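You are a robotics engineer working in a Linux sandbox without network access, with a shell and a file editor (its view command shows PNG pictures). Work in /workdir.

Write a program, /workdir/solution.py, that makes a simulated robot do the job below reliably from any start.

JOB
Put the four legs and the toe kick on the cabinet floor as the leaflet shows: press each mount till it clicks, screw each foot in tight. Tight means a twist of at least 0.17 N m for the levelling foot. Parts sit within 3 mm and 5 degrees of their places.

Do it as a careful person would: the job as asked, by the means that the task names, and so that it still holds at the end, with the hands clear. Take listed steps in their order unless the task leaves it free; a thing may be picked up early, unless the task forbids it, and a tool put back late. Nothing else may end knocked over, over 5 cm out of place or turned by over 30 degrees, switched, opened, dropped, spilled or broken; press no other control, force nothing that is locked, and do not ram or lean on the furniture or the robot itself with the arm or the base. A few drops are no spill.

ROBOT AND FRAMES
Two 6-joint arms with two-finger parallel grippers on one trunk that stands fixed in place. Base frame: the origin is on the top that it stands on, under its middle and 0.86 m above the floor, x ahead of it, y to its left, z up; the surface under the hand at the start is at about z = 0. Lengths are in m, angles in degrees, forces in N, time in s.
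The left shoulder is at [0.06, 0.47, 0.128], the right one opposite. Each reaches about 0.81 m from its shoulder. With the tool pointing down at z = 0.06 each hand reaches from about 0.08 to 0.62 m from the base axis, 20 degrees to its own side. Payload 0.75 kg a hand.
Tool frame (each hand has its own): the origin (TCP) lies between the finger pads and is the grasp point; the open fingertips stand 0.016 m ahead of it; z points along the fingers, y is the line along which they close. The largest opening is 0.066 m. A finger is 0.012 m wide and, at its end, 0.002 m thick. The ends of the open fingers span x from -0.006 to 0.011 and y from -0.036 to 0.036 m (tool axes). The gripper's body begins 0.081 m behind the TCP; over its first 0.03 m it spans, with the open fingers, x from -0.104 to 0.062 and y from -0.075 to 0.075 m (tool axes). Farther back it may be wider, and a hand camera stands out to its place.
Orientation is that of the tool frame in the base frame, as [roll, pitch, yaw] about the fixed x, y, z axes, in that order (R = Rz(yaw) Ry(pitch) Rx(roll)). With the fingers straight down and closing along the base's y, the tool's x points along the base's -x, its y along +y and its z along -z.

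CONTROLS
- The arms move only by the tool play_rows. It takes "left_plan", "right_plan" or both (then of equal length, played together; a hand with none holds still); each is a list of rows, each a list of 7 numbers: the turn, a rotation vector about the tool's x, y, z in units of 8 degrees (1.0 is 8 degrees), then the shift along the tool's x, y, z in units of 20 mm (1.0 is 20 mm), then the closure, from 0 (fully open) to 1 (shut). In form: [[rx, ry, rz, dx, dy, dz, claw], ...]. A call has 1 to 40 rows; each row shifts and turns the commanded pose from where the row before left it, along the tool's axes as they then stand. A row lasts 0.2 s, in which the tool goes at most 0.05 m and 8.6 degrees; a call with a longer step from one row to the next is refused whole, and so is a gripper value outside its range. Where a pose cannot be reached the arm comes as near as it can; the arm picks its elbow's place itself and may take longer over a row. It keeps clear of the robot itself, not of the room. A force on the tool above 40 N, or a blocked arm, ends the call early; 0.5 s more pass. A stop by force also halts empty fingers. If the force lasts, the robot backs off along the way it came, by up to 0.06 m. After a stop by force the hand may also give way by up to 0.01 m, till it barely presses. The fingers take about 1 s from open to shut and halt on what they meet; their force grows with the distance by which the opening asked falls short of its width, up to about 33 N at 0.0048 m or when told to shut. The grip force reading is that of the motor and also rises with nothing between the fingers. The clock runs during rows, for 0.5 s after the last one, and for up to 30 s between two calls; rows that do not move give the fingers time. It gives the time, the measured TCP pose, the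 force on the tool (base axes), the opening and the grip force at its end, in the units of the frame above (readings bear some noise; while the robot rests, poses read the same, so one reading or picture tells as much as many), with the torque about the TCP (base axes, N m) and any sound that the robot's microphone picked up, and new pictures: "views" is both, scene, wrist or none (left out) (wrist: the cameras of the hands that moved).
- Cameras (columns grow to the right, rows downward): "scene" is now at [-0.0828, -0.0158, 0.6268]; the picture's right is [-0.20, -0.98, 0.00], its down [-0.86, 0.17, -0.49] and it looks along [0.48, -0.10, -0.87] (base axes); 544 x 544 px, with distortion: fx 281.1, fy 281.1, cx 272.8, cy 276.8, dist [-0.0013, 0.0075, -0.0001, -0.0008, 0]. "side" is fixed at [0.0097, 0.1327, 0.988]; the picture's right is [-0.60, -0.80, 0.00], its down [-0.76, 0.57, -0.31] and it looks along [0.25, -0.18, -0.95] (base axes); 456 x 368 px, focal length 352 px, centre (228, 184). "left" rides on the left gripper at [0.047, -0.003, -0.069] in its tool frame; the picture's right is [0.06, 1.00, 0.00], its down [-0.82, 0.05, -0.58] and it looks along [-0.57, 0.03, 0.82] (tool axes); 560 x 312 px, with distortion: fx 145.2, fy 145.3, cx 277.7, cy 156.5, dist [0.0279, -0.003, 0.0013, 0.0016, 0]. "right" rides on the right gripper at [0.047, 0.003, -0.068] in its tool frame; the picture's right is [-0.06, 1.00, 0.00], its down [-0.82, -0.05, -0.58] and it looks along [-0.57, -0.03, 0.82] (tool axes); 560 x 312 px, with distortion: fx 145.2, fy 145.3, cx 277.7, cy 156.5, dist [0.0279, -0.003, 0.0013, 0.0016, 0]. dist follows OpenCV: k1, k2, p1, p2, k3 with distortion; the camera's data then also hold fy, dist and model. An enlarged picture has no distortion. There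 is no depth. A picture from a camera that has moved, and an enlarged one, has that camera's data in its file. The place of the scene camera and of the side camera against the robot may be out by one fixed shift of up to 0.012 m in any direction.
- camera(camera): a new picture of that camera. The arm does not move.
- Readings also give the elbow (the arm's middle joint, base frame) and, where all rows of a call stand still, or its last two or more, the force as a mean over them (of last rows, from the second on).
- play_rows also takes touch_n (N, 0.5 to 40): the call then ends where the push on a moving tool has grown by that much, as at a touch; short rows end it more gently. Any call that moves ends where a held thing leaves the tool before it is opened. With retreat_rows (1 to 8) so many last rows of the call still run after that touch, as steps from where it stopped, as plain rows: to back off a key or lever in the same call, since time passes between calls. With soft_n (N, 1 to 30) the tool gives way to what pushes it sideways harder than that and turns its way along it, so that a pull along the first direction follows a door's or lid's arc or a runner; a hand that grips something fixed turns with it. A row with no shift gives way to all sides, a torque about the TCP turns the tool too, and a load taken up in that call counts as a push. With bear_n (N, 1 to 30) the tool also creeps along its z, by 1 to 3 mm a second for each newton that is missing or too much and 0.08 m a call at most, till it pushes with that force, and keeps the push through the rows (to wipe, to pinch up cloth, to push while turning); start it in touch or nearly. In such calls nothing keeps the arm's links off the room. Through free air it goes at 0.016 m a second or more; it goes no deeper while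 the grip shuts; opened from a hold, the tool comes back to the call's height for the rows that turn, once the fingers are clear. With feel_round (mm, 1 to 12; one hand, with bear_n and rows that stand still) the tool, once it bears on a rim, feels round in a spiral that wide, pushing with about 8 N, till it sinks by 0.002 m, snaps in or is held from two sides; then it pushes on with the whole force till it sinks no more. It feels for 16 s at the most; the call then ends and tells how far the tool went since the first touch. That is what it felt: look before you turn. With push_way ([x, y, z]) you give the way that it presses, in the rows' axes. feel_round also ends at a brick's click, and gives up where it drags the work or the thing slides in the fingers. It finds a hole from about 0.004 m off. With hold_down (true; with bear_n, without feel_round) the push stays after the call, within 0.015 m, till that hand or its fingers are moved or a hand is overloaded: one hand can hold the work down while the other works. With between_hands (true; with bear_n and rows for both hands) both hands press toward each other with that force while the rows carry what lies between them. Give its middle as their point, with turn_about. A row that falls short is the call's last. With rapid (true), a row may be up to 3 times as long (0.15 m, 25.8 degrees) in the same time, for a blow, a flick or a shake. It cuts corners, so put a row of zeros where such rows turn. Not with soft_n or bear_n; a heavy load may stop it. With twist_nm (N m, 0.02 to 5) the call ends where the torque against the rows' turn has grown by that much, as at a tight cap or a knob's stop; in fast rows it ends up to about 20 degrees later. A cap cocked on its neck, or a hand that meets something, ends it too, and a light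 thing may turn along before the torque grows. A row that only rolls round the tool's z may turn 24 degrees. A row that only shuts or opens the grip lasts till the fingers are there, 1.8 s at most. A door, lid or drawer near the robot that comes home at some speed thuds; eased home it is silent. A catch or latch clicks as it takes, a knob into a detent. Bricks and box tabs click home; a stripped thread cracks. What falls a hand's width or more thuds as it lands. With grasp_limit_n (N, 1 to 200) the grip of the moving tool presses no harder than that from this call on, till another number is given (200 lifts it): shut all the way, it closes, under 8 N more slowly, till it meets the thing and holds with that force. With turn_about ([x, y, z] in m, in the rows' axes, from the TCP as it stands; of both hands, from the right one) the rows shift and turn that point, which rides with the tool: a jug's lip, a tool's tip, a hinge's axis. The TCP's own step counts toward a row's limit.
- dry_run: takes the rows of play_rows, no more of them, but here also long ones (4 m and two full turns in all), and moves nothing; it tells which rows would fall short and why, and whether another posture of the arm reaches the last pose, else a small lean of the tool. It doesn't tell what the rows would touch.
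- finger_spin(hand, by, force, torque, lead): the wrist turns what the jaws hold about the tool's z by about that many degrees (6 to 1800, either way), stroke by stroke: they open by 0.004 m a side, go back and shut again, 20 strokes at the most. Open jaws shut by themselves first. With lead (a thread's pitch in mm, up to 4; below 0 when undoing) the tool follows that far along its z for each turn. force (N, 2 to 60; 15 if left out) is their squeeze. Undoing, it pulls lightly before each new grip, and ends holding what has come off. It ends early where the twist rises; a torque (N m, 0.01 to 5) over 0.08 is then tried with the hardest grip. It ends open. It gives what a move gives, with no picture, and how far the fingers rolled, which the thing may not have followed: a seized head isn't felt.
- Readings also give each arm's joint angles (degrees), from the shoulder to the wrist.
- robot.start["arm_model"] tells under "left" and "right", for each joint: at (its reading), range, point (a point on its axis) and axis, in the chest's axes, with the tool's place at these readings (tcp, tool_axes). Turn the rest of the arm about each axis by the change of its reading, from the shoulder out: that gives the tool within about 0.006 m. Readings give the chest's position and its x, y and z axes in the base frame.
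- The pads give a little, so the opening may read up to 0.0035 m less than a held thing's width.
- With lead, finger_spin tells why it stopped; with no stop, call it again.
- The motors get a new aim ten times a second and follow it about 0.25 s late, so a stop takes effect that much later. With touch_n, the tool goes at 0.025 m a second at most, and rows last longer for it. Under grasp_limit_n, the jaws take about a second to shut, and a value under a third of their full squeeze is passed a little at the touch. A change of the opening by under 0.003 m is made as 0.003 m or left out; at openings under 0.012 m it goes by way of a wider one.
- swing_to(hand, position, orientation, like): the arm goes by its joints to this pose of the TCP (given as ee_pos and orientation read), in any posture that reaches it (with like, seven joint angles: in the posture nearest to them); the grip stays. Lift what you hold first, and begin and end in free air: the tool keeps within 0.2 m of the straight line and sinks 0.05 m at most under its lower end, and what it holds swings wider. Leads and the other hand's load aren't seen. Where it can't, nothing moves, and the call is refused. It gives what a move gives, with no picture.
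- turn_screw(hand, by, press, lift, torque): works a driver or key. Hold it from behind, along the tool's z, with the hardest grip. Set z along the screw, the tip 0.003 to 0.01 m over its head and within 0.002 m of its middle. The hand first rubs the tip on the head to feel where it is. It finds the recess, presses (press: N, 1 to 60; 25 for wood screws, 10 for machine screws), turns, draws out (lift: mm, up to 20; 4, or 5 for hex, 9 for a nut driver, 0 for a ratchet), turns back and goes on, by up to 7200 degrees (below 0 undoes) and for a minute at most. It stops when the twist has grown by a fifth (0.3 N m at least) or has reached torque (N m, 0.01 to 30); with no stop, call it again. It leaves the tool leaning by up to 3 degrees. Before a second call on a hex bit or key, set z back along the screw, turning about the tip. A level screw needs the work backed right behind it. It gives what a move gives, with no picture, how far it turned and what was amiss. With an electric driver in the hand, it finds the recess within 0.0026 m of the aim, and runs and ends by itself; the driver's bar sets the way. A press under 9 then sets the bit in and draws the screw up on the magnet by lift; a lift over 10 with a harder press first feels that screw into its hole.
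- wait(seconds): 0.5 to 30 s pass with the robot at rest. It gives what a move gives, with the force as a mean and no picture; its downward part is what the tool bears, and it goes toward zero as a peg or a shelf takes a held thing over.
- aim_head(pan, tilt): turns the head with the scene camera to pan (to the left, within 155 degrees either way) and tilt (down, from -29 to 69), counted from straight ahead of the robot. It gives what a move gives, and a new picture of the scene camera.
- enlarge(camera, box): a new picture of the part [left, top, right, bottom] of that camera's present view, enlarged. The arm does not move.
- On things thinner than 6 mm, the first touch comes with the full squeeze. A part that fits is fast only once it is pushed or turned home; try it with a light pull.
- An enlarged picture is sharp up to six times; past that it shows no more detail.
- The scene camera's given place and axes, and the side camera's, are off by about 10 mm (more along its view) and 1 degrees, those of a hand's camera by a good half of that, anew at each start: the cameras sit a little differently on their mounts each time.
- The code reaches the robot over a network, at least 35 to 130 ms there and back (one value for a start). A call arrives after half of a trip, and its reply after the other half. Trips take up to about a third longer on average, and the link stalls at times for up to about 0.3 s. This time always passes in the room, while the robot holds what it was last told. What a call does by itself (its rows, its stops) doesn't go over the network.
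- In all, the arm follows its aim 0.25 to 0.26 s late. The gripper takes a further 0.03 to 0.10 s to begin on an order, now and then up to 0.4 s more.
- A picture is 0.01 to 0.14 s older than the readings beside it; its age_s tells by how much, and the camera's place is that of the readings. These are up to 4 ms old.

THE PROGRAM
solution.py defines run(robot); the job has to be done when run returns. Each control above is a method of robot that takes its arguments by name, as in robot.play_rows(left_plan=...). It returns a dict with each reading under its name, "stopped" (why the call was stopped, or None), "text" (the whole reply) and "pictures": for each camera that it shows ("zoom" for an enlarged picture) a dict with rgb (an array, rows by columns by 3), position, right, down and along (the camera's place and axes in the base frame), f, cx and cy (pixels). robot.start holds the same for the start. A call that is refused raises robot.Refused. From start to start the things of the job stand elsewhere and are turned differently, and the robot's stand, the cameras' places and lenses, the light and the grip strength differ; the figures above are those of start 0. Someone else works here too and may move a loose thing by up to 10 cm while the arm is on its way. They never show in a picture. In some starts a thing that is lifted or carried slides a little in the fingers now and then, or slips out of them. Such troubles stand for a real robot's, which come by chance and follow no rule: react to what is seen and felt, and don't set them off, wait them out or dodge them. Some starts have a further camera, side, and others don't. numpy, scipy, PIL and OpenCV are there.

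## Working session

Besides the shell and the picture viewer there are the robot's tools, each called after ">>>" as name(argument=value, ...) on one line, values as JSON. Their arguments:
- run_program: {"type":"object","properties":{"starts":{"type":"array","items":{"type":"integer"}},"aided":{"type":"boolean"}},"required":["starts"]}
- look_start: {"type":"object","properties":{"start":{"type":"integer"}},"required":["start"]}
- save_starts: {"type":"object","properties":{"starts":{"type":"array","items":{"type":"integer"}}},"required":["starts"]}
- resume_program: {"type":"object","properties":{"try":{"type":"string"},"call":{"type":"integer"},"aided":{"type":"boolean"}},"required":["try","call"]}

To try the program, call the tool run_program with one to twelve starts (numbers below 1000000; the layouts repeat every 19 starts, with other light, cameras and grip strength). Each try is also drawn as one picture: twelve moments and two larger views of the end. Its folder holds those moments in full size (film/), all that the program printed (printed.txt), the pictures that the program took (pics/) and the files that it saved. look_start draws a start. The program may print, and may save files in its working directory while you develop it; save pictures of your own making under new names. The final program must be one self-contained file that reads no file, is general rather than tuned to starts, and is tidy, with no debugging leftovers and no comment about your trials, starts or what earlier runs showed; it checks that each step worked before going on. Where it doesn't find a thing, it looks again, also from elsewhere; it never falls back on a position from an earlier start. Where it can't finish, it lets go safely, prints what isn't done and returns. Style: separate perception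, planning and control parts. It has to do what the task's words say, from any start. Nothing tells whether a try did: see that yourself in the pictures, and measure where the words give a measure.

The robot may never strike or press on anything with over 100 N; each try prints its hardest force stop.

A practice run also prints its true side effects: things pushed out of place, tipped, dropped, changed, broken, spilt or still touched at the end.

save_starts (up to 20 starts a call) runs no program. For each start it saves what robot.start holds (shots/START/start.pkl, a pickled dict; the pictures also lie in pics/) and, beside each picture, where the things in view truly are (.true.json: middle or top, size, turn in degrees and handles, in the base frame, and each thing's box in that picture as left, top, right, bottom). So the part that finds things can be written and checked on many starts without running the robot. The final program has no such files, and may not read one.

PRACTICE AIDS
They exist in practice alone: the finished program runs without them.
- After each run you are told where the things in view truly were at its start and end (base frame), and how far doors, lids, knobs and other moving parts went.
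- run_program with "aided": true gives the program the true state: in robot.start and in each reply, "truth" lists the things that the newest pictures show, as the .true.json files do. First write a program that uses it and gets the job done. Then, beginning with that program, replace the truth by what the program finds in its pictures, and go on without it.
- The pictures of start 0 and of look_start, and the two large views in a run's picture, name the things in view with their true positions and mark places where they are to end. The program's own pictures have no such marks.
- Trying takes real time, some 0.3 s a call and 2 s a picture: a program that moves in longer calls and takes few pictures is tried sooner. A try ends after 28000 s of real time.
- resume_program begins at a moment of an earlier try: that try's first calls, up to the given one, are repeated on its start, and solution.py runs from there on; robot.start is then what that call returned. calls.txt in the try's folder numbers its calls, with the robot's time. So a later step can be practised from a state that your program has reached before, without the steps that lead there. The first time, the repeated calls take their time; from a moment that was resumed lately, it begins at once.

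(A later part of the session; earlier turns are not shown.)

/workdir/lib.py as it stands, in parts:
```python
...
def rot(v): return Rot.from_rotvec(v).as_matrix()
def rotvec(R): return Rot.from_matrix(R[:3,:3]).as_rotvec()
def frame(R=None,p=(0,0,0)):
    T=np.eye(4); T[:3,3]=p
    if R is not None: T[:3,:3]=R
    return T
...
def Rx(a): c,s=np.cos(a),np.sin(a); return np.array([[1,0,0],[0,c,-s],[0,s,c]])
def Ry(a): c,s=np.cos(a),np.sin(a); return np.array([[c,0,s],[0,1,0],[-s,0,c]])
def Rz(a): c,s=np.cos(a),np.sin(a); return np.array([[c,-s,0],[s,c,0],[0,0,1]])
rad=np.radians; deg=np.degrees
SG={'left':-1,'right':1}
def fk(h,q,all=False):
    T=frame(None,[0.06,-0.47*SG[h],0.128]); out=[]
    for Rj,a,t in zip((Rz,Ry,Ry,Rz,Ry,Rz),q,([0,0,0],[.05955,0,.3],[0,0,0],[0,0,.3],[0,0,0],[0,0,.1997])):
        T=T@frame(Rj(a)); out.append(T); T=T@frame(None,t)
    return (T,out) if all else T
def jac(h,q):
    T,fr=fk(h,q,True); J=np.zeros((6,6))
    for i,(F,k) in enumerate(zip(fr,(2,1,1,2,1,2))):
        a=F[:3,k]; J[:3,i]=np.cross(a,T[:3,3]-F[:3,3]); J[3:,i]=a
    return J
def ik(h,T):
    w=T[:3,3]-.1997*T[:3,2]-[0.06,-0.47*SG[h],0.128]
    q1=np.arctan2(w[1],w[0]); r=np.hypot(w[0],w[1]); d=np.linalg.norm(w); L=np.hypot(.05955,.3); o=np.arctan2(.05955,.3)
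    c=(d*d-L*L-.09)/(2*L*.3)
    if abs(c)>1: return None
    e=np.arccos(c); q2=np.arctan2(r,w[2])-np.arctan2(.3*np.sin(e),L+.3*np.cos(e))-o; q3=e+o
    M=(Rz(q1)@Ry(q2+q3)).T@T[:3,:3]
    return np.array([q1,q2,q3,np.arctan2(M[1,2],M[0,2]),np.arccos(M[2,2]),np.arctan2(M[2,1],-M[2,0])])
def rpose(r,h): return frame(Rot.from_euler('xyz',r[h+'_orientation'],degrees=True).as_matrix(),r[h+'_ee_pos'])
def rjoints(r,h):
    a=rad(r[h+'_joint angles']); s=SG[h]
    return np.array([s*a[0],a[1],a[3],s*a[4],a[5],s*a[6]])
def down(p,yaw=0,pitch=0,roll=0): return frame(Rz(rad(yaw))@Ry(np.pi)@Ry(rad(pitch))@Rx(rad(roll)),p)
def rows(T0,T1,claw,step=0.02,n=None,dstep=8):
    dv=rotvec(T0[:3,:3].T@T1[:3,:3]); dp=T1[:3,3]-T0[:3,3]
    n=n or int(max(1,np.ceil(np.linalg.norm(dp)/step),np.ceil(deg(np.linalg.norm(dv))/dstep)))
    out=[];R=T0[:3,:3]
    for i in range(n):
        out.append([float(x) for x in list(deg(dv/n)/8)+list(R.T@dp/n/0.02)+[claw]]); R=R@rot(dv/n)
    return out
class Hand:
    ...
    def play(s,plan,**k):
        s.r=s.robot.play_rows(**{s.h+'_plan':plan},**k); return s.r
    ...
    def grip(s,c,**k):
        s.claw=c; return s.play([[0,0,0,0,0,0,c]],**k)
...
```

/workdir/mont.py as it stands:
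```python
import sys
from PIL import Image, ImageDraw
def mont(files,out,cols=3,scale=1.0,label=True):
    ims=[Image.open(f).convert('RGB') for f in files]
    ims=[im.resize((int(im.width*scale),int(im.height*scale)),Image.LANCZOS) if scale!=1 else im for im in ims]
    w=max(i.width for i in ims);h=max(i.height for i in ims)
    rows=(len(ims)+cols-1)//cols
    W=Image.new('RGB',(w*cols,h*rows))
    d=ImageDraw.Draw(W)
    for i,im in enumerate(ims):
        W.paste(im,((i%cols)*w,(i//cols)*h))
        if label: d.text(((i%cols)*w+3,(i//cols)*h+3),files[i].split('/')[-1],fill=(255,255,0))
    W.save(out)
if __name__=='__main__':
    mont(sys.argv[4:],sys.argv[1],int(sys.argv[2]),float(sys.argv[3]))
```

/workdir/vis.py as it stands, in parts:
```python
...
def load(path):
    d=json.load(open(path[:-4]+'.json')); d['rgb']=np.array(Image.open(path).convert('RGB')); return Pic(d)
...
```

```bash
cd /workdir
cat > srv.py <<'E'
import pickle
from lib import *
np.set_printoptions(suppress=True,precision=2,linewidth=200)
for st in (0,4,11):
  D=pickle.load(open(f'runs/005_start{st}/log.pkl','rb'))
  for h in SG:
    R=[]
    for e in D['log']:
        if e['kind']=='hand' and e['h']==h:
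            T=rpose(e['r'],h); q=ik(h,T); qc=ik(h,e['cmd'])
            if abs(qc-q).max()>.1:
                if st==4 and len(R)>0 and R[-1] is not None: print([ (k,v) for k,v in e['r'].items() if not k.startswith(('left_','right_','chest','head','truth','text'))]); R.append(None)
                continue
            pre=frame(e['cmd'][:3,:3]@rot(.1*rotvec(e['cmd'][:3,:3].T@e['prev'][:3,:3])),e['cmd'][:3,3]*.9+.1*e['prev'][:3,3])
            dq=qc-ik(h,pre); tau=jac(h,q).T@np.r_[e['r'][h+'_ft_force'],e['r'][h+'_wrist_torque']]
            R.append((q,qc-q,dq,tau))
    R=[r for r in R if r is not None]
    q,d,dq,tau=[np.array(x) for x in zip(*R)]
    print(st,h)
    for j in range(6):
        g={0:[],1:[np.sin(q[:,1]+.196),np.sin(q[:,1]+q[:,2])],2:[np.sin(q[:,1]+q[:,2])],3:[],4:[np.sin(q[:,1]+q[:,2]+q[:,4])],5:[]}[j]
        A=np.column_stack([tau[:,j],np.ones(len(q))]+g); x=np.linalg.lstsq(A,deg(d[:,j]),rcond=None)[0]
        ok=abs(dq[:,j])>rad(.4); B=np.column_stack([np.sign(dq[:,j]),np.ones(len(q))]+g)[ok]; y=np.linalg.lstsq(B,deg(d[ok,j]),rcond=None)[0]
        print('  j',j+1,'vs tau',x,'rms %.2f'%np.std(A@x-deg(d[:,j])),'| vs sign',y,'rms %.2f'%np.std(B@y-deg(d[ok,j])),'| tau*sign %.2f +- %.2f'%((tau[ok,j]*np.sign(dq[ok,j])).mean(),(tau[ok,j]*np.sign(dq[ok,j])).std()))
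E
python3 srv.py
```

```text
0 left
  j 1 vs tau [-0.06 -0.02] rms 0.32 | vs sign [0.28 0.06] rms 0.16 | tau*sign -0.10 +- 0.59
  j 2 vs tau [  0.36  11.38   0.15 -13.34] rms 0.53 | vs sign [ 1.02 -9.3  -2.39  9.59] rms 0.32 | tau*sign 1.03 +- 1.04
  j 3 vs tau [ -0.21  13.38 -13.29] rms 0.56 | vs sign [  0.66  12.68 -12.6 ] rms 0.60 | tau*sign -3.07 +- 1.06
  j 4 vs tau [ 0.71 -0.06] rms 0.28 | vs sign [ 0.37 -0.12] rms 0.20 | tau*sign 0.03 +- 0.08
  j 5 vs tau [ 0.06 -0.54 -0.54] rms 0.34 | vs sign [ 0.17 -0.6  -0.2 ] rms 0.37 | tau*sign 2.44 +- 1.38
  j 6 vs tau [-4.85  0.09] rms 0.31 | vs sign [0.48 0.11] rms 0.31 | tau*sign -0.10 +- 0.02
0 right
  j 1 vs tau [-0.1  -0.03] rms 0.27 | vs sign [ 0.24 -0.03] rms 0.13 | tau*sign -0.17 +- 0.59
  j 2 vs tau [ 0.69 -6.28 -0.92  5.61] rms 0.35 | vs sign [ 0.68  4.71 -0.72 -5.22] rms 0.32 | tau*sign 0.85 +- 0.68
  j 3 vs tau [-0.2   6.51 -6.92] rms 0.47 | vs sign [ 0.66  8.3  -8.79] rms 0.45 | tau*sign -2.97 +- 0.83
  j 4 vs tau [-0.47  0.04] rms 0.30 | vs sign [0.38 0.03] rms 0.17 | tau*sign -0.05 +- 0.23
  j 5 vs tau [ 0.05 -0.29  0.03] rms 0.23 | vs sign [ 0.12 -0.31 -0.03] rms 0.26 | tau*sign 1.70 +- 1.50
  j 6 vs tau [-5.12  0.06] rms 0.26 | vs sign [0.4  0.06] rms 0.22 | tau*sign -0.07 +- 0.02
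4 left
  j 1 vs tau [-0.23  0.07] rms 0.26 | vs sign [0.24 0.01] rms 0.10 | tau*sign -0.10 +- 0.45
  j 2 vs tau [ 0.36  7.37 -0.16 -8.71] rms 0.52 | vs sign [ 0.74 -2.02 -0.77  1.52] rms 0.16 | tau*sign 0.86 +- 0.67
  j 3 vs tau [-0.22  6.22 -6.86] rms 0.31 | vs sign [ 0.62  3.27 -3.91] rms 0.32 | tau*sign -2.84 +- 0.66
  j 4 vs tau [ 0.29 -0.11] rms 0.30 | vs sign [ 0.37 -0.13] rms 0.17 | tau*sign 0.04 +- 0.20
  j 5 vs tau [ 0.06  0.07 -0.46] rms 0.28 | vs sign [0.25 0.   0.48] rms 0.23 | tau*sign 1.85 +- 1.25
  j 6 vs tau [-4.5   0.18] rms 0.29 | vs sign [0.41 0.22] rms 0.22 | tau*sign -0.07 +- 0.03
[('stopped', None), ('time', 139.0), ('right hand out of reach, approached as far as the arm can', 'row 6 (row 6: the arm is stretched; short by 0.001 m and 4.0 degrees)'), ("right joints allow a turn about the tool's z of", [130.0, -210.0])]
4 right
  j 1 vs tau [ 0.   -0.02] rms 0.21 | vs sign [ 0.18 -0.02] rms 0.10 | tau*sign 0.01 +- 0.43
  j 2 vs tau [  0.43 -18.39  -0.32  17.41] rms 0.59 | vs sign [ 0.79  7.5  -1.04 -8.13] rms 0.19 | tau*sign 0.83 +- 0.70
  j 3 vs tau [-0.2  -0.77  0.56] rms 0.29 | vs sign [ 0.58 -6.    5.81] rms 0.30 | tau*sign -2.82 +- 0.72
  j 4 vs tau [-0.53  0.09] rms 0.32 | vs sign [0.39 0.08] rms 0.20 | tau*sign -0.07 +- 0.18
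  j 5 vs tau [ 0.07 -0.32 -0.55] rms 0.23 | vs sign [ 0.2  -0.33 -0.38] rms 0.20 | tau*sign 1.83 +- 0.88
  j 6 vs tau [-3.86  0.09] rms 0.25 | vs sign [0.41 0.13] rms 0.19 | tau*sign -0.09 +- 0.02
11 left
  j 1 vs tau [-0.04  0.04] rms 0.21 | vs sign [0.13 0.04] rms 0.15 | tau*sign -0.03 +- 0.40
  j 2 vs tau [ 0.29 -1.05  0.16 -0.2 ] rms 0.62 | vs sign [ 0.73 -4.5  -0.76  3.95] rms 0.28 | tau*sign 0.62 +- 0.62
  j 3 vs tau [-0.24  2.44 -3.49] rms 0.32 | vs sign [ 0.63  0.5  -1.51] rms 0.36 | tau*sign -2.48 +- 0.82
  j 4 vs tau [-0.53 -0.08] rms 0.28 | vs sign [ 0.34 -0.09] rms 0.16 | tau*sign -0.07 +- 0.11
  j 5 vs tau [ 0.09  0.44 -0.82] rms 0.29 | vs sign [ 0.26  0.4  -0.37] rms 0.25 | tau*sign 1.05 +- 1.49
  j 6 vs tau [-4.46  0.07] rms 0.26 | vs sign [0.41 0.11] rms 0.23 | tau*sign -0.08 +- 0.03
11 right
  j 1 vs tau [-0.17  0.01] rms 0.22 | vs sign [0.2 0. ] rms 0.10 | tau*sign -0.15 +- 0.47
  j 2 vs tau [ 0.58  6.52 -1.   -7.45] rms 0.50 | vs sign [ 0.73  4.97 -0.32 -6.02] rms 0.20 | tau*sign 1.05 +- 0.75
  j 3 vs tau [-0.21 -7.94  7.49] rms 0.35 | vs sign [  0.67 -10.99  10.55] rms 0.33 | tau*sign -3.17 +- 0.63
  j 4 vs tau [-0.04 -0.  ] rms 0.31 | vs sign [ 0.33 -0.11] rms 0.24 | tau*sign -0.06 +- 0.20
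  j 5 vs tau [ 0.07  0.03 -0.97] rms 0.24 | vs sign [ 0.19  0.03 -1.01] rms 0.24 | tau*sign 2.37 +- 0.69
  j 6 vs tau [-5.64  0.08] rms 0.24 | vs sign [0.43 0.11] rms 0.20 | tau*sign -0.07 +- 0.02
```

```bash
cd /workdir
cat >> lib.py <<'E'
DELTA=rad([.22,.75,.63,.37,.2,.42]); BIAS=rad([0,-.95,-.45,0,-.3,0])
def near(q,ref):
    q=q.copy(); q[5]+=2*np.pi*np.round((ref[5]-q[5])/2/np.pi); return q
class Arm(Hand):
    def __init__(s,robot,h):
        super().__init__(robot,h); s.aim=s.q; s.dir=np.zeros(6); s.cal=None
    @property
    def q(s): return near(ik(s.h,s.T),rjoints(s.r,s.h))
    def plan(s,qs):
        out=[];T0=fk(s.h,s.aim)
        for q in qs:
            T1=fk(s.h,q); out+=rows(T0,T1,s.claw,step=.049,dstep=8.5); T0=T1
        return out
    def follow(s,qs,**k):
        P=s.plan(qs)
        for i in range(0,len(P),40): s.play(P[i:i+40],**k)
        s.aim=qs[-1].copy()
        return s.r
    def jmove(s,q,speed=.04,rest=0,**k):
        d=q-s.q; s.dir=np.where(abs(d)>rad(.05),np.sign(d),s.dir); a=q+BIAS+DELTA*s.dir
        A,B=fk(s.h,s.aim),fk(s.h,a)
        n=int(max(1,np.ceil(1.5*np.linalg.norm(B[:3,3]-A[:3,3])/speed),np.ceil(1.5*deg(abs(a-s.aim).max())/8)))
        t=np.arange(1,n+1)/n; t=t*t*(3-2*t)
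        return s.follow([s.aim+(a-s.aim)*x for x in t]+[a]*rest,**k)
    def step(s,q,speed=.005,tol=rad(.03),rest=1,**k):
        e=q-s.q; d=np.where(abs(e)>tol,np.sign(e),0); flip=(d!=0)&(d!=s.dir)
        a0=s.aim+flip*d*DELTA*np.where(s.dir==0,1,2)*.85; s.dir=np.where(d!=0,d,s.dir); a=a0+e*(d!=0)
        n=int(max(1,np.ceil(np.linalg.norm(fk(s.h,q)[:3,3]-s.T[:3,3])/speed),np.ceil(deg(abs(e).max())/4)))
        return s.follow(([a0] if flip.any() and n>1 else [])+[a0+(a-a0)*(i+1)/n for i in range(n)]+[a]*rest,**k)
def zoom(robot,cam,pic,P,w):
    d=np.asarray(P)-pic['position']; z=d@pic['along']; u,v=pic['cx']+pic['f']*(d@pic['right'])/z,pic['cy']+pic['f']*(d@pic['down'])/z
    H,W=pic['rgb'].shape[:2]; hh=w*H/W; u=np.clip(u,w,W-w); v=np.clip(v,hh,H-hh)
    return robot.enlarge(camera=cam,box=[int(u-w),int(v-hh),int(u+w),int(v+hh)])['pictures']['zoom']
def calposes(h,c):
    sh=np.array([.06,-.47*SG[h]]); az=np.arctan2(*(c[:2]-sh)[::-1]); out=[]
    for spin,pitch,roll,z in [(0,0,0,.21),(80,0,0,.17),(70,22,-18,.17),(0,32,0,.16),(-70,22,18,.17),(-85,0,0,.17),(-20,-18,0,.19)]:
        R=Rz(az)@Ry(-rad(pitch))@Rx(rad(roll))@Ry(np.pi)@Rz(rad(spin*SG[h]))
        look=R@[-.2,0,1]; p=np.r_[c[:2],.032]-look/-look[2]*(z+.069-.032)-R@[.047,0,-.069]
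        p[0]=np.clip(p[0],.15,.40); p[2]=z
        for k in range(40):
            q=ik(h,frame(R,p))
            if q is not None and q[2]>rad(35): break
            p[:2]+=(sh-p[:2])/np.linalg.norm(sh-p[:2])*.01
        out.append(q)
    return out
PARK={h:ik(h,down([0.24,-0.42*SG[h],0.28],16*SG[h])) for h in SG}
E
cat > solution.py <<'E'
import sys; sys.path.insert(0,'/workdir')
from lib import *
def run(robot):
    log=[]; out=open('log.txt','w')
    H={h:Arm(robot,h) for h in SG}
    for h in H: H[h].jmove(PARK[h])
    r=robot.aim_head(pan=0,tilt=58); wide=r['pictures']['scene']; truth=r['truth']
    tiles=[robot.enlarge(camera='scene',box=[u,v,u+136,v+136])['pictures']['zoom'] for v in (150,280) for u in (8,138,268,398)]
    parts=[(t,zoom(robot,'scene',wide,t['centre'],46)) for t in truth if t['name'] in('leg mount','leg tube','levelling foot') and (t['tilt']>10 or np.random.rand()<.25)]
    c=np.array([t for t in truth if 'panel' in t['name']][0]['centre'])
    for h in H:
        a=H[h]
        for i,q in enumerate(calposes(h,c)):
            a.jmove(q,rest=1); log.append(dict(kind='hand',h=h,aim=a.aim,r={k:v for k,v in a.r.items() if k!='pictures'},pics=[robot.enlarge(camera=h,box=b)['pictures']['zoom'] for b in ([0,0,560,312],[130,0,430,167])]))
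            print(h,np.round(deg(a.aim-a.q),2),[k for k in a.r if 'reach' in k or 'clear' in k],file=out)
        q=calposes(h,c)[0]; a.jmove(q); T=fk(h,q); T[2,3]=.125; T[:2,3]=c[:2]+np.array([np.random.uniform(-.06,.02),-.09*SG[h]])
        for dz in (.06,.02,.008,.003,0,-.01):
            G=T.copy(); G[2,3]+=dz; q=ik(h,G)
            a.jmove(q,rest=1) if dz==.06 else a.step(q)
            print(h,dz,np.round((a.T-G)[:3,3]*1000,1),np.round(deg(a.q-q),2),a.dir,file=out)
        for cl in (0,.5,1):
            a.grip(cl); log.append(dict(kind='finger',h=h,r={k:v for k,v in a.r.items() if k!='pictures'},pics=[robot.enarge(camera=h,box=b)['pictures']['zoom'] if 0 else robot.enlarge(camera=h,box=b)['pictures']['zoom'] for b in ([190,100,370,200],)]))
        a.grip(0); a.jmove(calposes(h,c)[0]); a.jmove(PARK[h])
    pickle.dump(dict(log=log,start=robot.start,wide=wide,tiles=tiles,parts=parts,truth=truth),open('log.pkl','wb'))
E
```

```text
(no output)
```

>>> run_program(starts=[9,10,13], aided=true)

```text
start 9: the program ran to its end; ended at 105 s after 91 calls; force stops 0; side effects: none; picture: runs/006_start9/film.png
truly, at the start (base frame, m): cabinet floor panel middle [0.216, 0.028, 0.023], turned 178.0 degrees; leg tube middle [0.441, 0.111, 0.054], turned 173.0 degrees; leg tube middle [0.515, -0.135, 0.054], turned -48.0 degrees; leg tube middle [0.584, 0.24, 0.042], turned -68.0 degrees; leg tube middle [0.412, 0.035, 0.054], turned 11.0 degrees; toe kick middle [0.512, 0.06, 0.054], turned -90.0 degrees; leg mount middle [0.26, 0.206, 0.034], turned 71.0 degrees; levelling foot middle [0.436, 0.248, 0.031], turned -107.0 degrees; leg mount middle [0.218, -0.19, 0.034], turned -54.0 degrees; levelling foot middle [0.424, -0.112,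 0.03], turned 31.0 degrees; leg mount middle [0.351, 0.335, 0.034], turned -119.0 degrees; levelling foot middle [0.499, 0.386, 0.017], turned 138.0 degrees; leg mount middle [0.406, -0.207, 0.034], turned -80.0 degrees; levelling foot middle [0.523, -0.198, 0.032], turned -90.0 degrees; plinth legs kit board middle [0.385, 0.06, 0.018], turned -90.0 degrees; plinth legs leaflet middle [0.685, 0.06, 0.133], turned -90.0 degrees
truly, at the end (base frame, m): cabinet floor panel middle [0.216, 0.028, 0.023], turned 178.0 degrees; leg tube middle [0.441, 0.111, 0.054], turned 173.0 degrees; leg tube middle [0.515, -0.135, 0.054], turned -48.0 degrees; leg tube middle [0.584, 0.24, 0.042], turned -68.0 degrees; leg tube middle [0.412, 0.035, 0.054], turned 11.0 degrees; toe kick middle [0.512, 0.06, 0.054], turned -90.0 degrees; leg mount middle [0.26, 0.206, 0.034], turned 71.0 degrees; levelling foot middle [0.436, 0.248, 0.031], turned -107.0 degrees; leg mount middle [0.218, -0.19, 0.034], turned -54.0 degrees; levelling foot middle [0.424, -0.112, 0.03], turned 31.0 degrees; leg mount middle [0.351, 0.335, 0.034], turned -119.0 degrees; levelling foot middle [0.499, 0.386, 0.017], turned 138.0 degrees; leg mount middle [0.406, -0.207, 0.034], turned -80.0 degrees; levelling foot middle [0.523, -0.198, 0.032], turned -90.0 degrees; bored cabinet door middle [0.375, 0.65, 0.01], turned -90.0 degrees

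start 10: the program ran to its end; ended at 106 s after 92 calls; force stops 0; side effects: none; picture: runs/006_start10/film.png
truly, at the start (base frame, m): cabinet floor panel middle [0.273, 0.06, 0.023], turned 90.0 degrees; leg tube middle [0.453, 0.009, 0.054], turned 107.0 degrees; leg tube middle [0.381, -0.137, 0.054], turned 99.0 degrees; leg tube middle [0.431, 0.09, 0.054], turned 158.0 degrees; leg tube middle [0.219, -0.21, 0.054], turned -136.0 degrees; toe kick middle [0.512, 0.06, 0.054], turned -90.0 degrees; leg mount middle [0.19, 0.241, 0.02], turned 97.0 degrees; levelling foot middle [0.469, 0.257, 0.032], turned -90.0 degrees; leg mount middle [0.173, -0.118, 0.026], turned 118.0 degrees; levelling foot middle [0.469, -0.137, 0.032], turned -90.0 degrees; leg mount middle [0.322, 0.343, 0.036], turned 126.0 degrees; levelling foot middle [0.569, 0.312, 0.023], turned -115.0 degrees; leg mount middle [0.307, -0.198, 0.035], turned -90.0 degrees; levelling foot middle [0.523, -0.198, 0.032], turned -90.0 degrees; plinth legs kit board middle [0.385, 0.06, 0.018], turned -90.0 degrees; plinth legs leaflet middle [0.678, 0.052, 0.133], turned -91.0 degrees
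truly, at the end (base frame, m): cabinet floor panel middle [0.273, 0.06, 0.023], turned 90.0 degrees; leg tube middle [0.453, 0.009, 0.054], turned 107.0 degrees; leg tube middle [0.381, -0.137, 0.054], turned 99.0 degrees; leg tube middle [0.431, 0.09, 0.054], turned 158.0 degrees; leg tube middle [0.219, -0.21, 0.054], turned -136.0 degrees; toe kick middle [0.512, 0.06, 0.054], turned -90.0 degrees; leg mount middle [0.19, 0.241, 0.02], turned 97.0 degrees; levelling foot middle [0.469, 0.257, 0.032], turned -90.0 degrees; leg mount middle [0.173, -0.118, 0.026], turned 118.0 degrees; levelling foot middle [0.469, -0.137, 0.032], turned -90.0 degrees; leg mount middle [0.322, 0.343, 0.036], turned 126.0 degrees; levelling foot middle [0.569, 0.312, 0.023], turned -115.0 degrees; leg mount middle [0.307, -0.198, 0.035], turned -90.0 degrees; levelling foot middle [0.523, -0.198, 0.032], turned -90.0 degrees; bored cabinet door middle [0.375, 0.65, 0.01], turned -90.0 degrees

start 13: the program ran to its end; ended at 112 s after 90 calls; force stops 0; side effects: none; picture: runs/006_start13/film.png
truly, at the start (base frame, m): cabinet floor panel middle [0.291, 0.01, 0.023], turned -90.0 degrees; leg tube middle [0.361, 0.198, 0.054], turned -88.0 degrees; leg tube middle [0.357, -0.193, 0.054], turned -73.0 degrees; leg tube middle [0.4, 0.273, 0.054], turned -108.0 degrees; leg tube middle [0.119, -0.254, 0.015], turned 95.0 degrees; toe kick middle [0.459, 0.019, 0.054], turned 89.0 degrees; leg mount middle [0.184, 0.327, 0.025], turned 138.0 degrees; levelling foot middle [0.419, 0.207, 0.032], turned -90.0 degrees; leg mount middle [0.236, -0.208, 0.035], turned 58.0 degrees; levelling foot middle [0.419, -0.187, 0.032], turned -90.0 degrees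; leg mount middle [0.284, 0.292, 0.036], turned 99.0 degrees; levelling foot middle [0.494, 0.213, 0.03], turned -75.0 degrees; leg mount middle [0.362, -0.261, 0.034], turned -79.0 degrees; levelling foot middle [0.441, -0.271, 0.031], turned 19.0 degrees; plinth legs kit board middle [0.335, 0.01, 0.018], turned -90.0 degrees; plinth legs leaflet middle [0.635, 0.01, 0.133], turned -90.0 degrees
truly, at the end (base frame, m): cabinet floor panel middle [0.291, 0.01, 0.023], turned -90.0 degrees; leg tube middle [0.361, 0.198, 0.054], turned -88.0 degrees; leg tube middle [0.357, -0.193, 0.054], turned -73.0 degrees; leg tube middle [0.4, 0.273, 0.054], turned -108.0 degrees; leg tube middle [0.119, -0.254, 0.015], turned 95.0 degrees; toe kick middle [0.459, 0.019, 0.054], turned 89.0 degrees; leg mount middle [0.184, 0.327, 0.025], turned 138.0 degrees; levelling foot middle [0.419, 0.207, 0.032], turned -90.0 degrees; leg mount middle [0.236, -0.208, 0.035], turned 58.0 degrees; levelling foot middle [0.419, -0.187, 0.032], turned -90.0 degrees; leg mount middle [0.284, 0.292, 0.036], turned 99.0 degrees; levelling foot middle [0.494, 0.213, 0.03], turned -75.0 degrees; leg mount middle [0.362, -0.261, 0.034], turned -79.0 degrees; levelling foot middle [0.441, -0.271, 0.031], turned 19.0 degrees; bored cabinet door middle [0.325, 0.6, 0.01], turned -90.0 degrees; cup hinge middle [0.567, 0.458, 0.022], turned -92.0 degrees
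```

```bash
cd /workdir; cat runs/006_start9/log.txt; grep -E '^(left|right) -?0' runs/006_start1*/log.txt | cut -d: -f2
```

```text
left [-0.24  0.26 -0.56 -0.24 -0.08 -0.22] []
left [ 0.34  0.09  0.51 -0.37  0.   -0.24] []
left [ 0.27 -0.67  0.29 -0.4   0.07  0.18] []
left [ 0.05 -0.44  0.33 -0.93 -0.21  1.14] []
left [ 0.02  0.33 -0.9  -0.67  0.11  0.64] []
left [ 0.48  0.23 -0.48 -0.78 -0.07  0.55] []
left [ 0.37 -0.44  0.76 -0.45 -0.6  -0.23] []
left 0.06 [-0.1 -1.6  7.1] [-0.1  -0.99 -0.14  0.03 -0.57 -0.46] [-1. -1.  1. -1. -1. -1.]
left 0.02 [-0.3  0.2 -1.1] [-0.08  0.2  -0.03  0.08  0.14  0.34] [ 1.  1.  1. -1. -1.  1.]
left 0.008 [ 0.4 -0.3  0.8] [ 0.06  0.15 -0.35 -0.01  0.4   0.  ] [ 1.  1.  1. -1. -1. -1.]
left 0.003 [ 0.  -0.3 -0.8] [ 0.03 -0.03  0.2  -0.09 -0.38 -0.3 ] [-1.  1.  1. -1. -1. -1.]
left 0 [2.2 1.  0.4] [-0.01 -0.12  0.08  0.75 -0.01 -0.11] [-1.  1.  1.  1. -1.  1.]
left -0.01 [-1.2 -0.4  0. ] [-0.14  0.01 -0.01 -0.11 -0.    0.24] [-1.  1.  1. -1. -1.  1.]
right [ 0.07  0.53 -0.9   0.36 -0.01  0.16] []
right [-0.5  -1.15  0.83  0.66 -0.52  0.28] []
right [-0.12 -0.71 -0.04  1.02 -0.19 -0.54] []
right [-0.64 -0.09 -0.13  1.15  0.1  -1.14] []
right [-0.44  0.67 -0.83  0.53  0.24 -0.42] []
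right [-0.05  0.28 -0.59  0.47  0.15  0.05] []
right [-0.56  0.03  0.06  0.62 -0.12  0.4 ] []
right 0.06 [0.7 0.2 7.8] [-0.03 -0.99 -0.08 -0.11 -0.33  0.08] [-1. -1.  1.  1. -1.  1.]
right 0.02 [-1.4  0.6 -0.6] [ 0.3  -0.08  0.23 -0.21 -0.35  0.04] [ 1.  1.  1.  1. -1. -1.]
right 0.008 [-0.1  0.4  0.2] [ 0.07 -0.01 -0.03 -0.1  -0.06  0.01] [-1.  1.  1.  1. -1. -1.]
right 0.003 [-0.3 -0.7 -0.4] [ 0.06 -0.12  0.26 -0.1  -0.14 -0.01] [-1.  1.  1.  1. -1. -1.]
right 0 [ 0.4 -0.5 -0.8] [-0.07  0.17 -0.09  0.    0.22 -0.07] [-1.  1.  1.  1. -1. -1.]
right -0.01 [-0.2  0.9  1.3] [-0.03  0.14 -0.47  0.21  0.42  0.21] [ 1.  1.  1.  1. -1.  1.]
left 0.06 [-0.4 -1.5  8.5] [-0.28 -0.98 -0.38  0.2  -0.15 -0.46] [ 1. -1.  1. -1. -1.  1.]
left 0.02 [-0.1  0.6 -0.4] [ 0.2  -0.2   0.34 -0.33 -0.31  0.43] [ 1.  1.  1. -1. -1.  1.]
left 0.008 [ 1.8  1.  -0.7] [ 0.14  0.23 -0.16  0.34  0.21 -0.21] [-1.  1.  1.  1. -1. -1.]
left 0.003 [-0.5  0.1 -0.7] [-0.01 -0.02  0.17 -0.1  -0.14  0.17] [-1.  1.  1. -1. -1.  1.]
left 0 [-0.2  0.   0.7] [-0.03 -0.13  0.03 -0.01  0.    0.13] [-1.  1.  1.  1. -1. -1.]
left -0.01 [ 0.7  0.3 -1.1] [-0.05  0.13  0.04  0.33 -0.1  -0.32] [-1.  1.  1.  1. -1. -1.]
right 0.06 [-1.   1.7  6.9] [ 0.2  -0.66 -0.24 -0.03 -0.3   0.1 ] [-1. -1.  1.  1. -1. -1.]
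right 0.02 [-0.3  0.4  2. ] [-0.05 -0.36  0.2   0.24 -0.33 -0.46] [-1.  1.  1.  1. -1. -1.]
right 0.008 [ 2.4 -1.2  0.3] [-0.03  0.19 -0.36 -0.72  0.44  0.66] [ 1.  1.  1. -1. -1.  1.]
right 0.003 [-1.4  0.2 -0.9] [-0.09  0.04  0.1   0.6  -0.01 -0.26] [ 1. -1.  1.  1. -1. -1.]
right 0 [ 1.6 -1.  -1.2] [-0.02 -0.03  0.28 -0.5  -0.28 -0.14] [ 1.  1.  1. -1. -1.  1.]
right -0.01 [-1.5  1.   0.8] [-0.04  0.05 -0.24  0.61  0.22  0.26] [ 1.  1.  1.  1. -1.  1.]
left 0.06 [-0.5 -1.9  8.3] [-0.18 -0.87 -0.33 -0.02 -0.31 -0.01] [ 1. -1.  1. -1. -1.  1.]
left 0.02 [ 0.8 -0.3 -0.2] [ 0.22  0.02  0.01 -0.32 -0.2   0.45] [ 1.  1.  1. -1. -1.  1.]
left 0.008 [ 2.2  1.6 -0.1] [-0.01  0.06 -0.06  0.83  0.15 -0.53] [-1.  1.  1.  1. -1. -1.]
left 0.003 [-1.2 -0.3 -0.5] [ 0.03  0.04  0.04 -0.4   0.05 -0.21] [-1.  1.  1. -1. -1.  1.]
left 0 [0.5 0.2 0.1] [ 0.03 -0.06  0.06  0.09 -0.12  0.17] [-1.  1.  1.  1. -1.  1.]
left -0.01 [-0.5 -0.6  1.1] [-0.01  0.07 -0.32 -0.2   0.37 -0.29] [-1.  1.  1. -1. -1. -1.]
right 0.06 [1.4 1.1 8.2] [ 0.13 -0.68 -0.57 -0.49 -0.05  0.16] [-1. -1.  1. -1. -1. -1.]
right 0.02 [-1.2  0.5 -0.6] [ 0.04 -0.2   0.41  0.31 -0.51 -0.12] [-1.  1.  1.  1. -1. -1.]
right 0.008 [ 2.2 -1.1 -0.2] [-0.23  0.07 -0.06 -0.21  0.09 -0.18] [-1.  1.  1. -1. -1.  1.]
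right 0.003 [-1.2  0.  -0.7] [ 0.05 -0.01  0.15  0.21 -0.04  0.51] [ 1.  1.  1.  1. -1.  1.]
right 0 [0.7 0.  1.2] [ 0.06 -0.13 -0.03 -0.31 -0.04 -0.27] [-1.  1.  1. -1. -1. -1.]
right -0.01 [-1.7  0.9 -0.8] [ 0.03  0.31 -0.31  0.52  0.4   0.19] [-1.  1.  1.  1. -1.  1.]
```

```bash
cd /workdir; python3 - <<'E'
import pickle,numpy as np,cv2
from PIL import Image
ims=[]
for st in (9,10,13):
    D=pickle.load(open(f'runs/006_start{st}/log.pkl','rb'))
    for t,p in D['parts']:
        if t['tilt']>30 or (t['tilt']==27 and st==10):
            im=np.clip(p['rgb'][112:432,112:432].astype(float)*1.3,0,255).astype(np.uint8); im=cv2.resize(im,None,fx=1.3,fy=1.3,interpolation=cv2.INTER_CUBIC)
            cv2.putText(im,f"{st} {t['name']} {t['tilt']}",(4,14),0,.5,(255,255,0),1); ims.append(im)
    print(st,len(ims))
while len(ims)%4: ims.append(ims[0]*0)
Image.fromarray(np.vstack([np.hstack(ims[i:i+4]) for i in range(0,len(ims),4)])).save('view/a.png')
E
P=runs/006_start13/pics; python3 mont.py view/b.png 4 0.75 $(ls $P/*zoom.png | head -8)
```

```text
9 2
10 5
13 7
```

View /workdir/view/a.png

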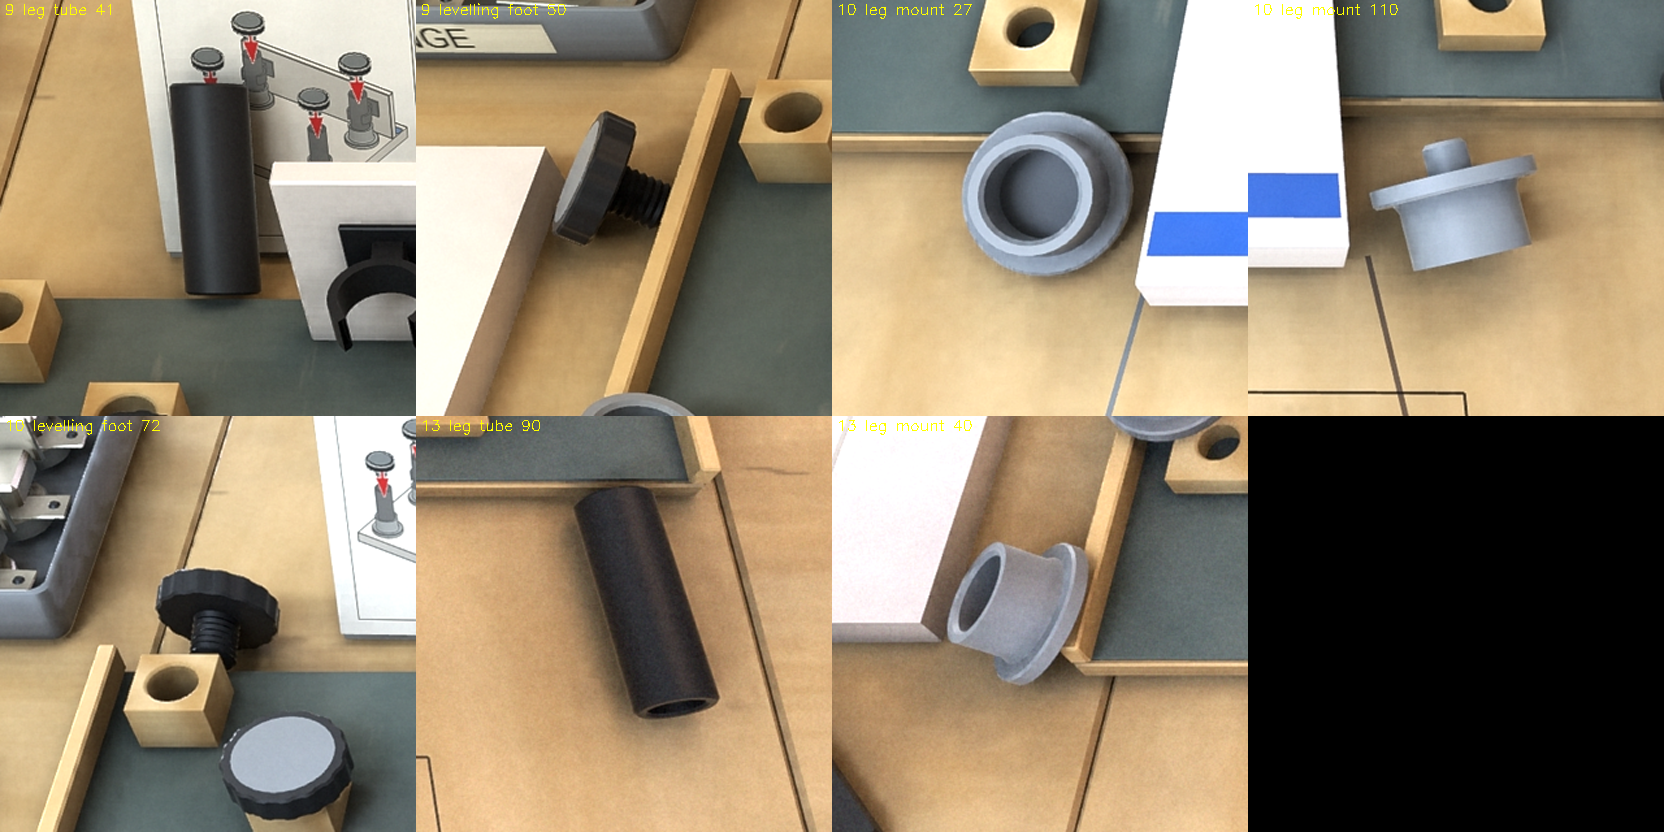

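View /workdir/view/b.png

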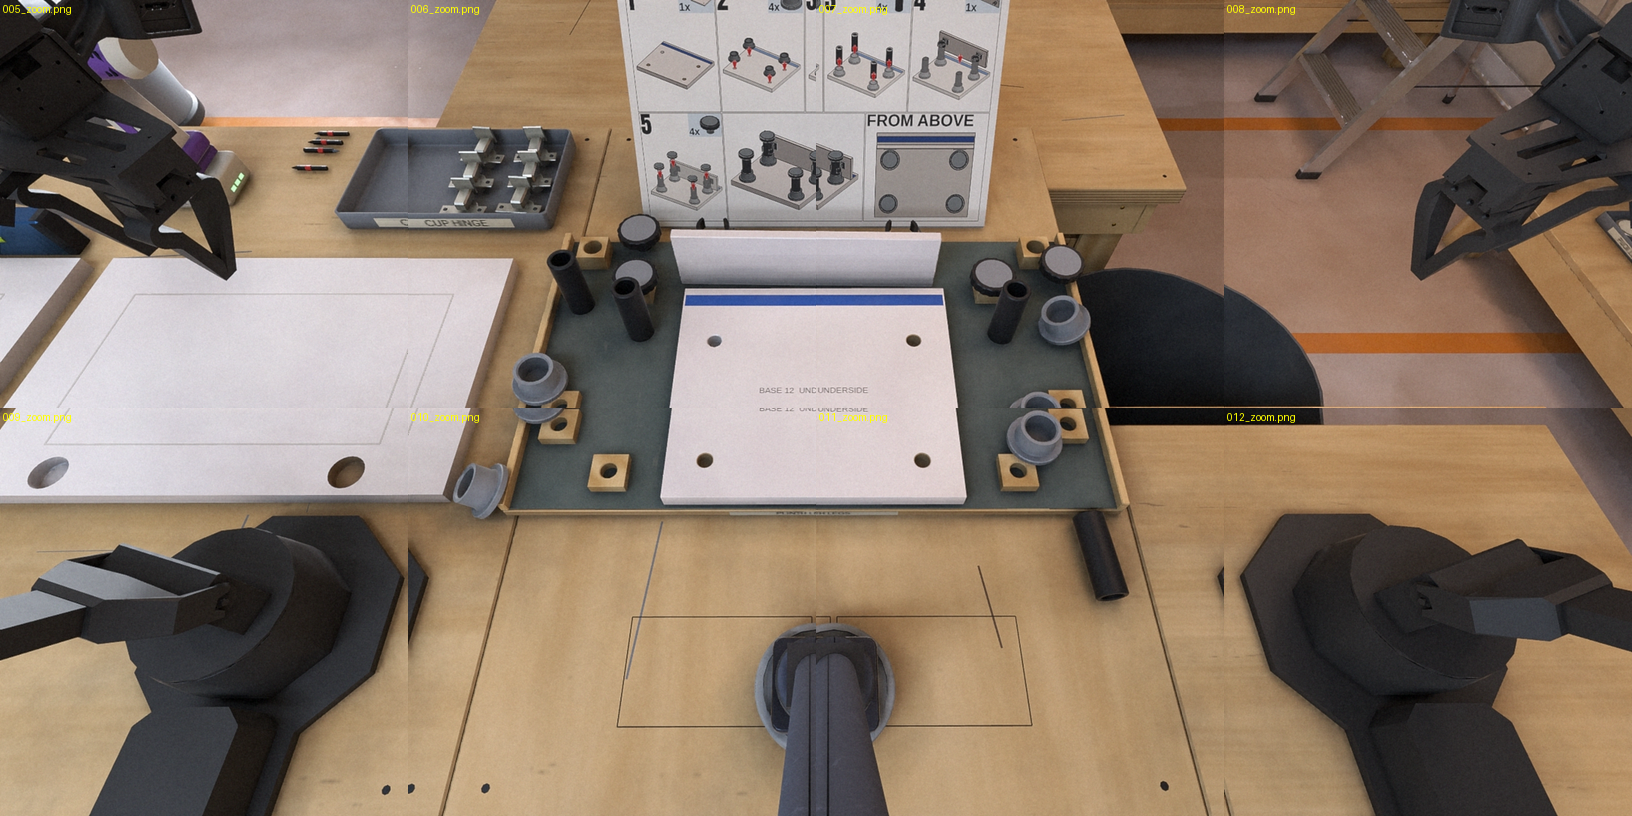

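```bash
cd /workdir
sed -i 's/BIAS=rad(\[0,-.95,-.45,0,-.3,0\])/BIAS=np.zeros(6)/' lib.py
python3 - <<'E'
s=open('/workdir/solution.py').read()
a=s.index("        for dz in (.06"); b=s.index("        for cl in (0,.5,1)")
s=s[:a]+'''        a.jmove(ik(h,T),rest=1); st=[(a.aim,a.q,a.r['time'])]; rg=np.random.default_rng(int(abs(c[1])*1e4+c[0]*1e3)+SG[h]); k=rg.integers(3)
        if k==0: seq=[np.full(6,x) for x in [.1]*14+[-.1]*22+[.2]*10]
        elif k==1: seq=[rg.choice([-1,1],6)*rg.choice([.1,.2,.4,.8,1.2],6) for _ in range(45)]
        else: seq=[np.full(6,x) for x in [1.5,.2,.2,0,0,-1,-.3,-.3,-.3,0,.5,.5,.3,.3,0,0,-1.5,0,0,1.5,0,0,-.7,0,-.7,0,.7,0,.7,0]]
        for d in seq:
            q=a.aim+rad(d)*[1,-1,-1,1,1,1]
            if fk(h,q)[2,3]<.105: q=a.aim-rad(d)*[1,-1,-1,1,1,1]
            a.follow([q,q]); st.append((a.aim,a.q,a.r['time']))
        log.append(dict(kind='servo',h=h,k=k,st=st)); a.jmove(ik(h,T),rest=1)
'''+s[b:]
s=s.replace("        a.grip(0); a.jmove(calposes","""        if abs(c[1]-.06)<.002 and abs(c[0]-.283)<.002:
            a.grip(0)
            for cl,yaw,pitch,roll in [(0,0,0,0),(0,45,0,0),(0,90,0,0),(0,135,0,0),(0,180,0,0),(0,90,0,-35),(0,90,35,-20),(0,0,35,0),(1,0,35,0),(1,0,0,0),(1,90,0,0),(1,90,0,-35),(1,-60,0,0)]:
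                G=down([c[0]-.06,c[1]-.03*SG[h],.16],yaw*SG[h],pitch,roll*SG[h]); q=ik(h,G)
                if q is None or abs(q[5])>3 or q[4]>2.15: continue
                a.claw=cl; a.jmove(q,rest=4); log.append(dict(kind='look',h=h,r={k:v for k,v in a.r.items() if k!='pictures'},pics=[zoom(robot,'scene',wide,(a.T@[0,0,z,1])[:3],w) for z,w in((-.03,46),(-.08,110))]))
        a.grip(0); a.jmove(calposes""")
open('/workdir/solution.py','w').write(s)
E
```

```text
(no output)
```

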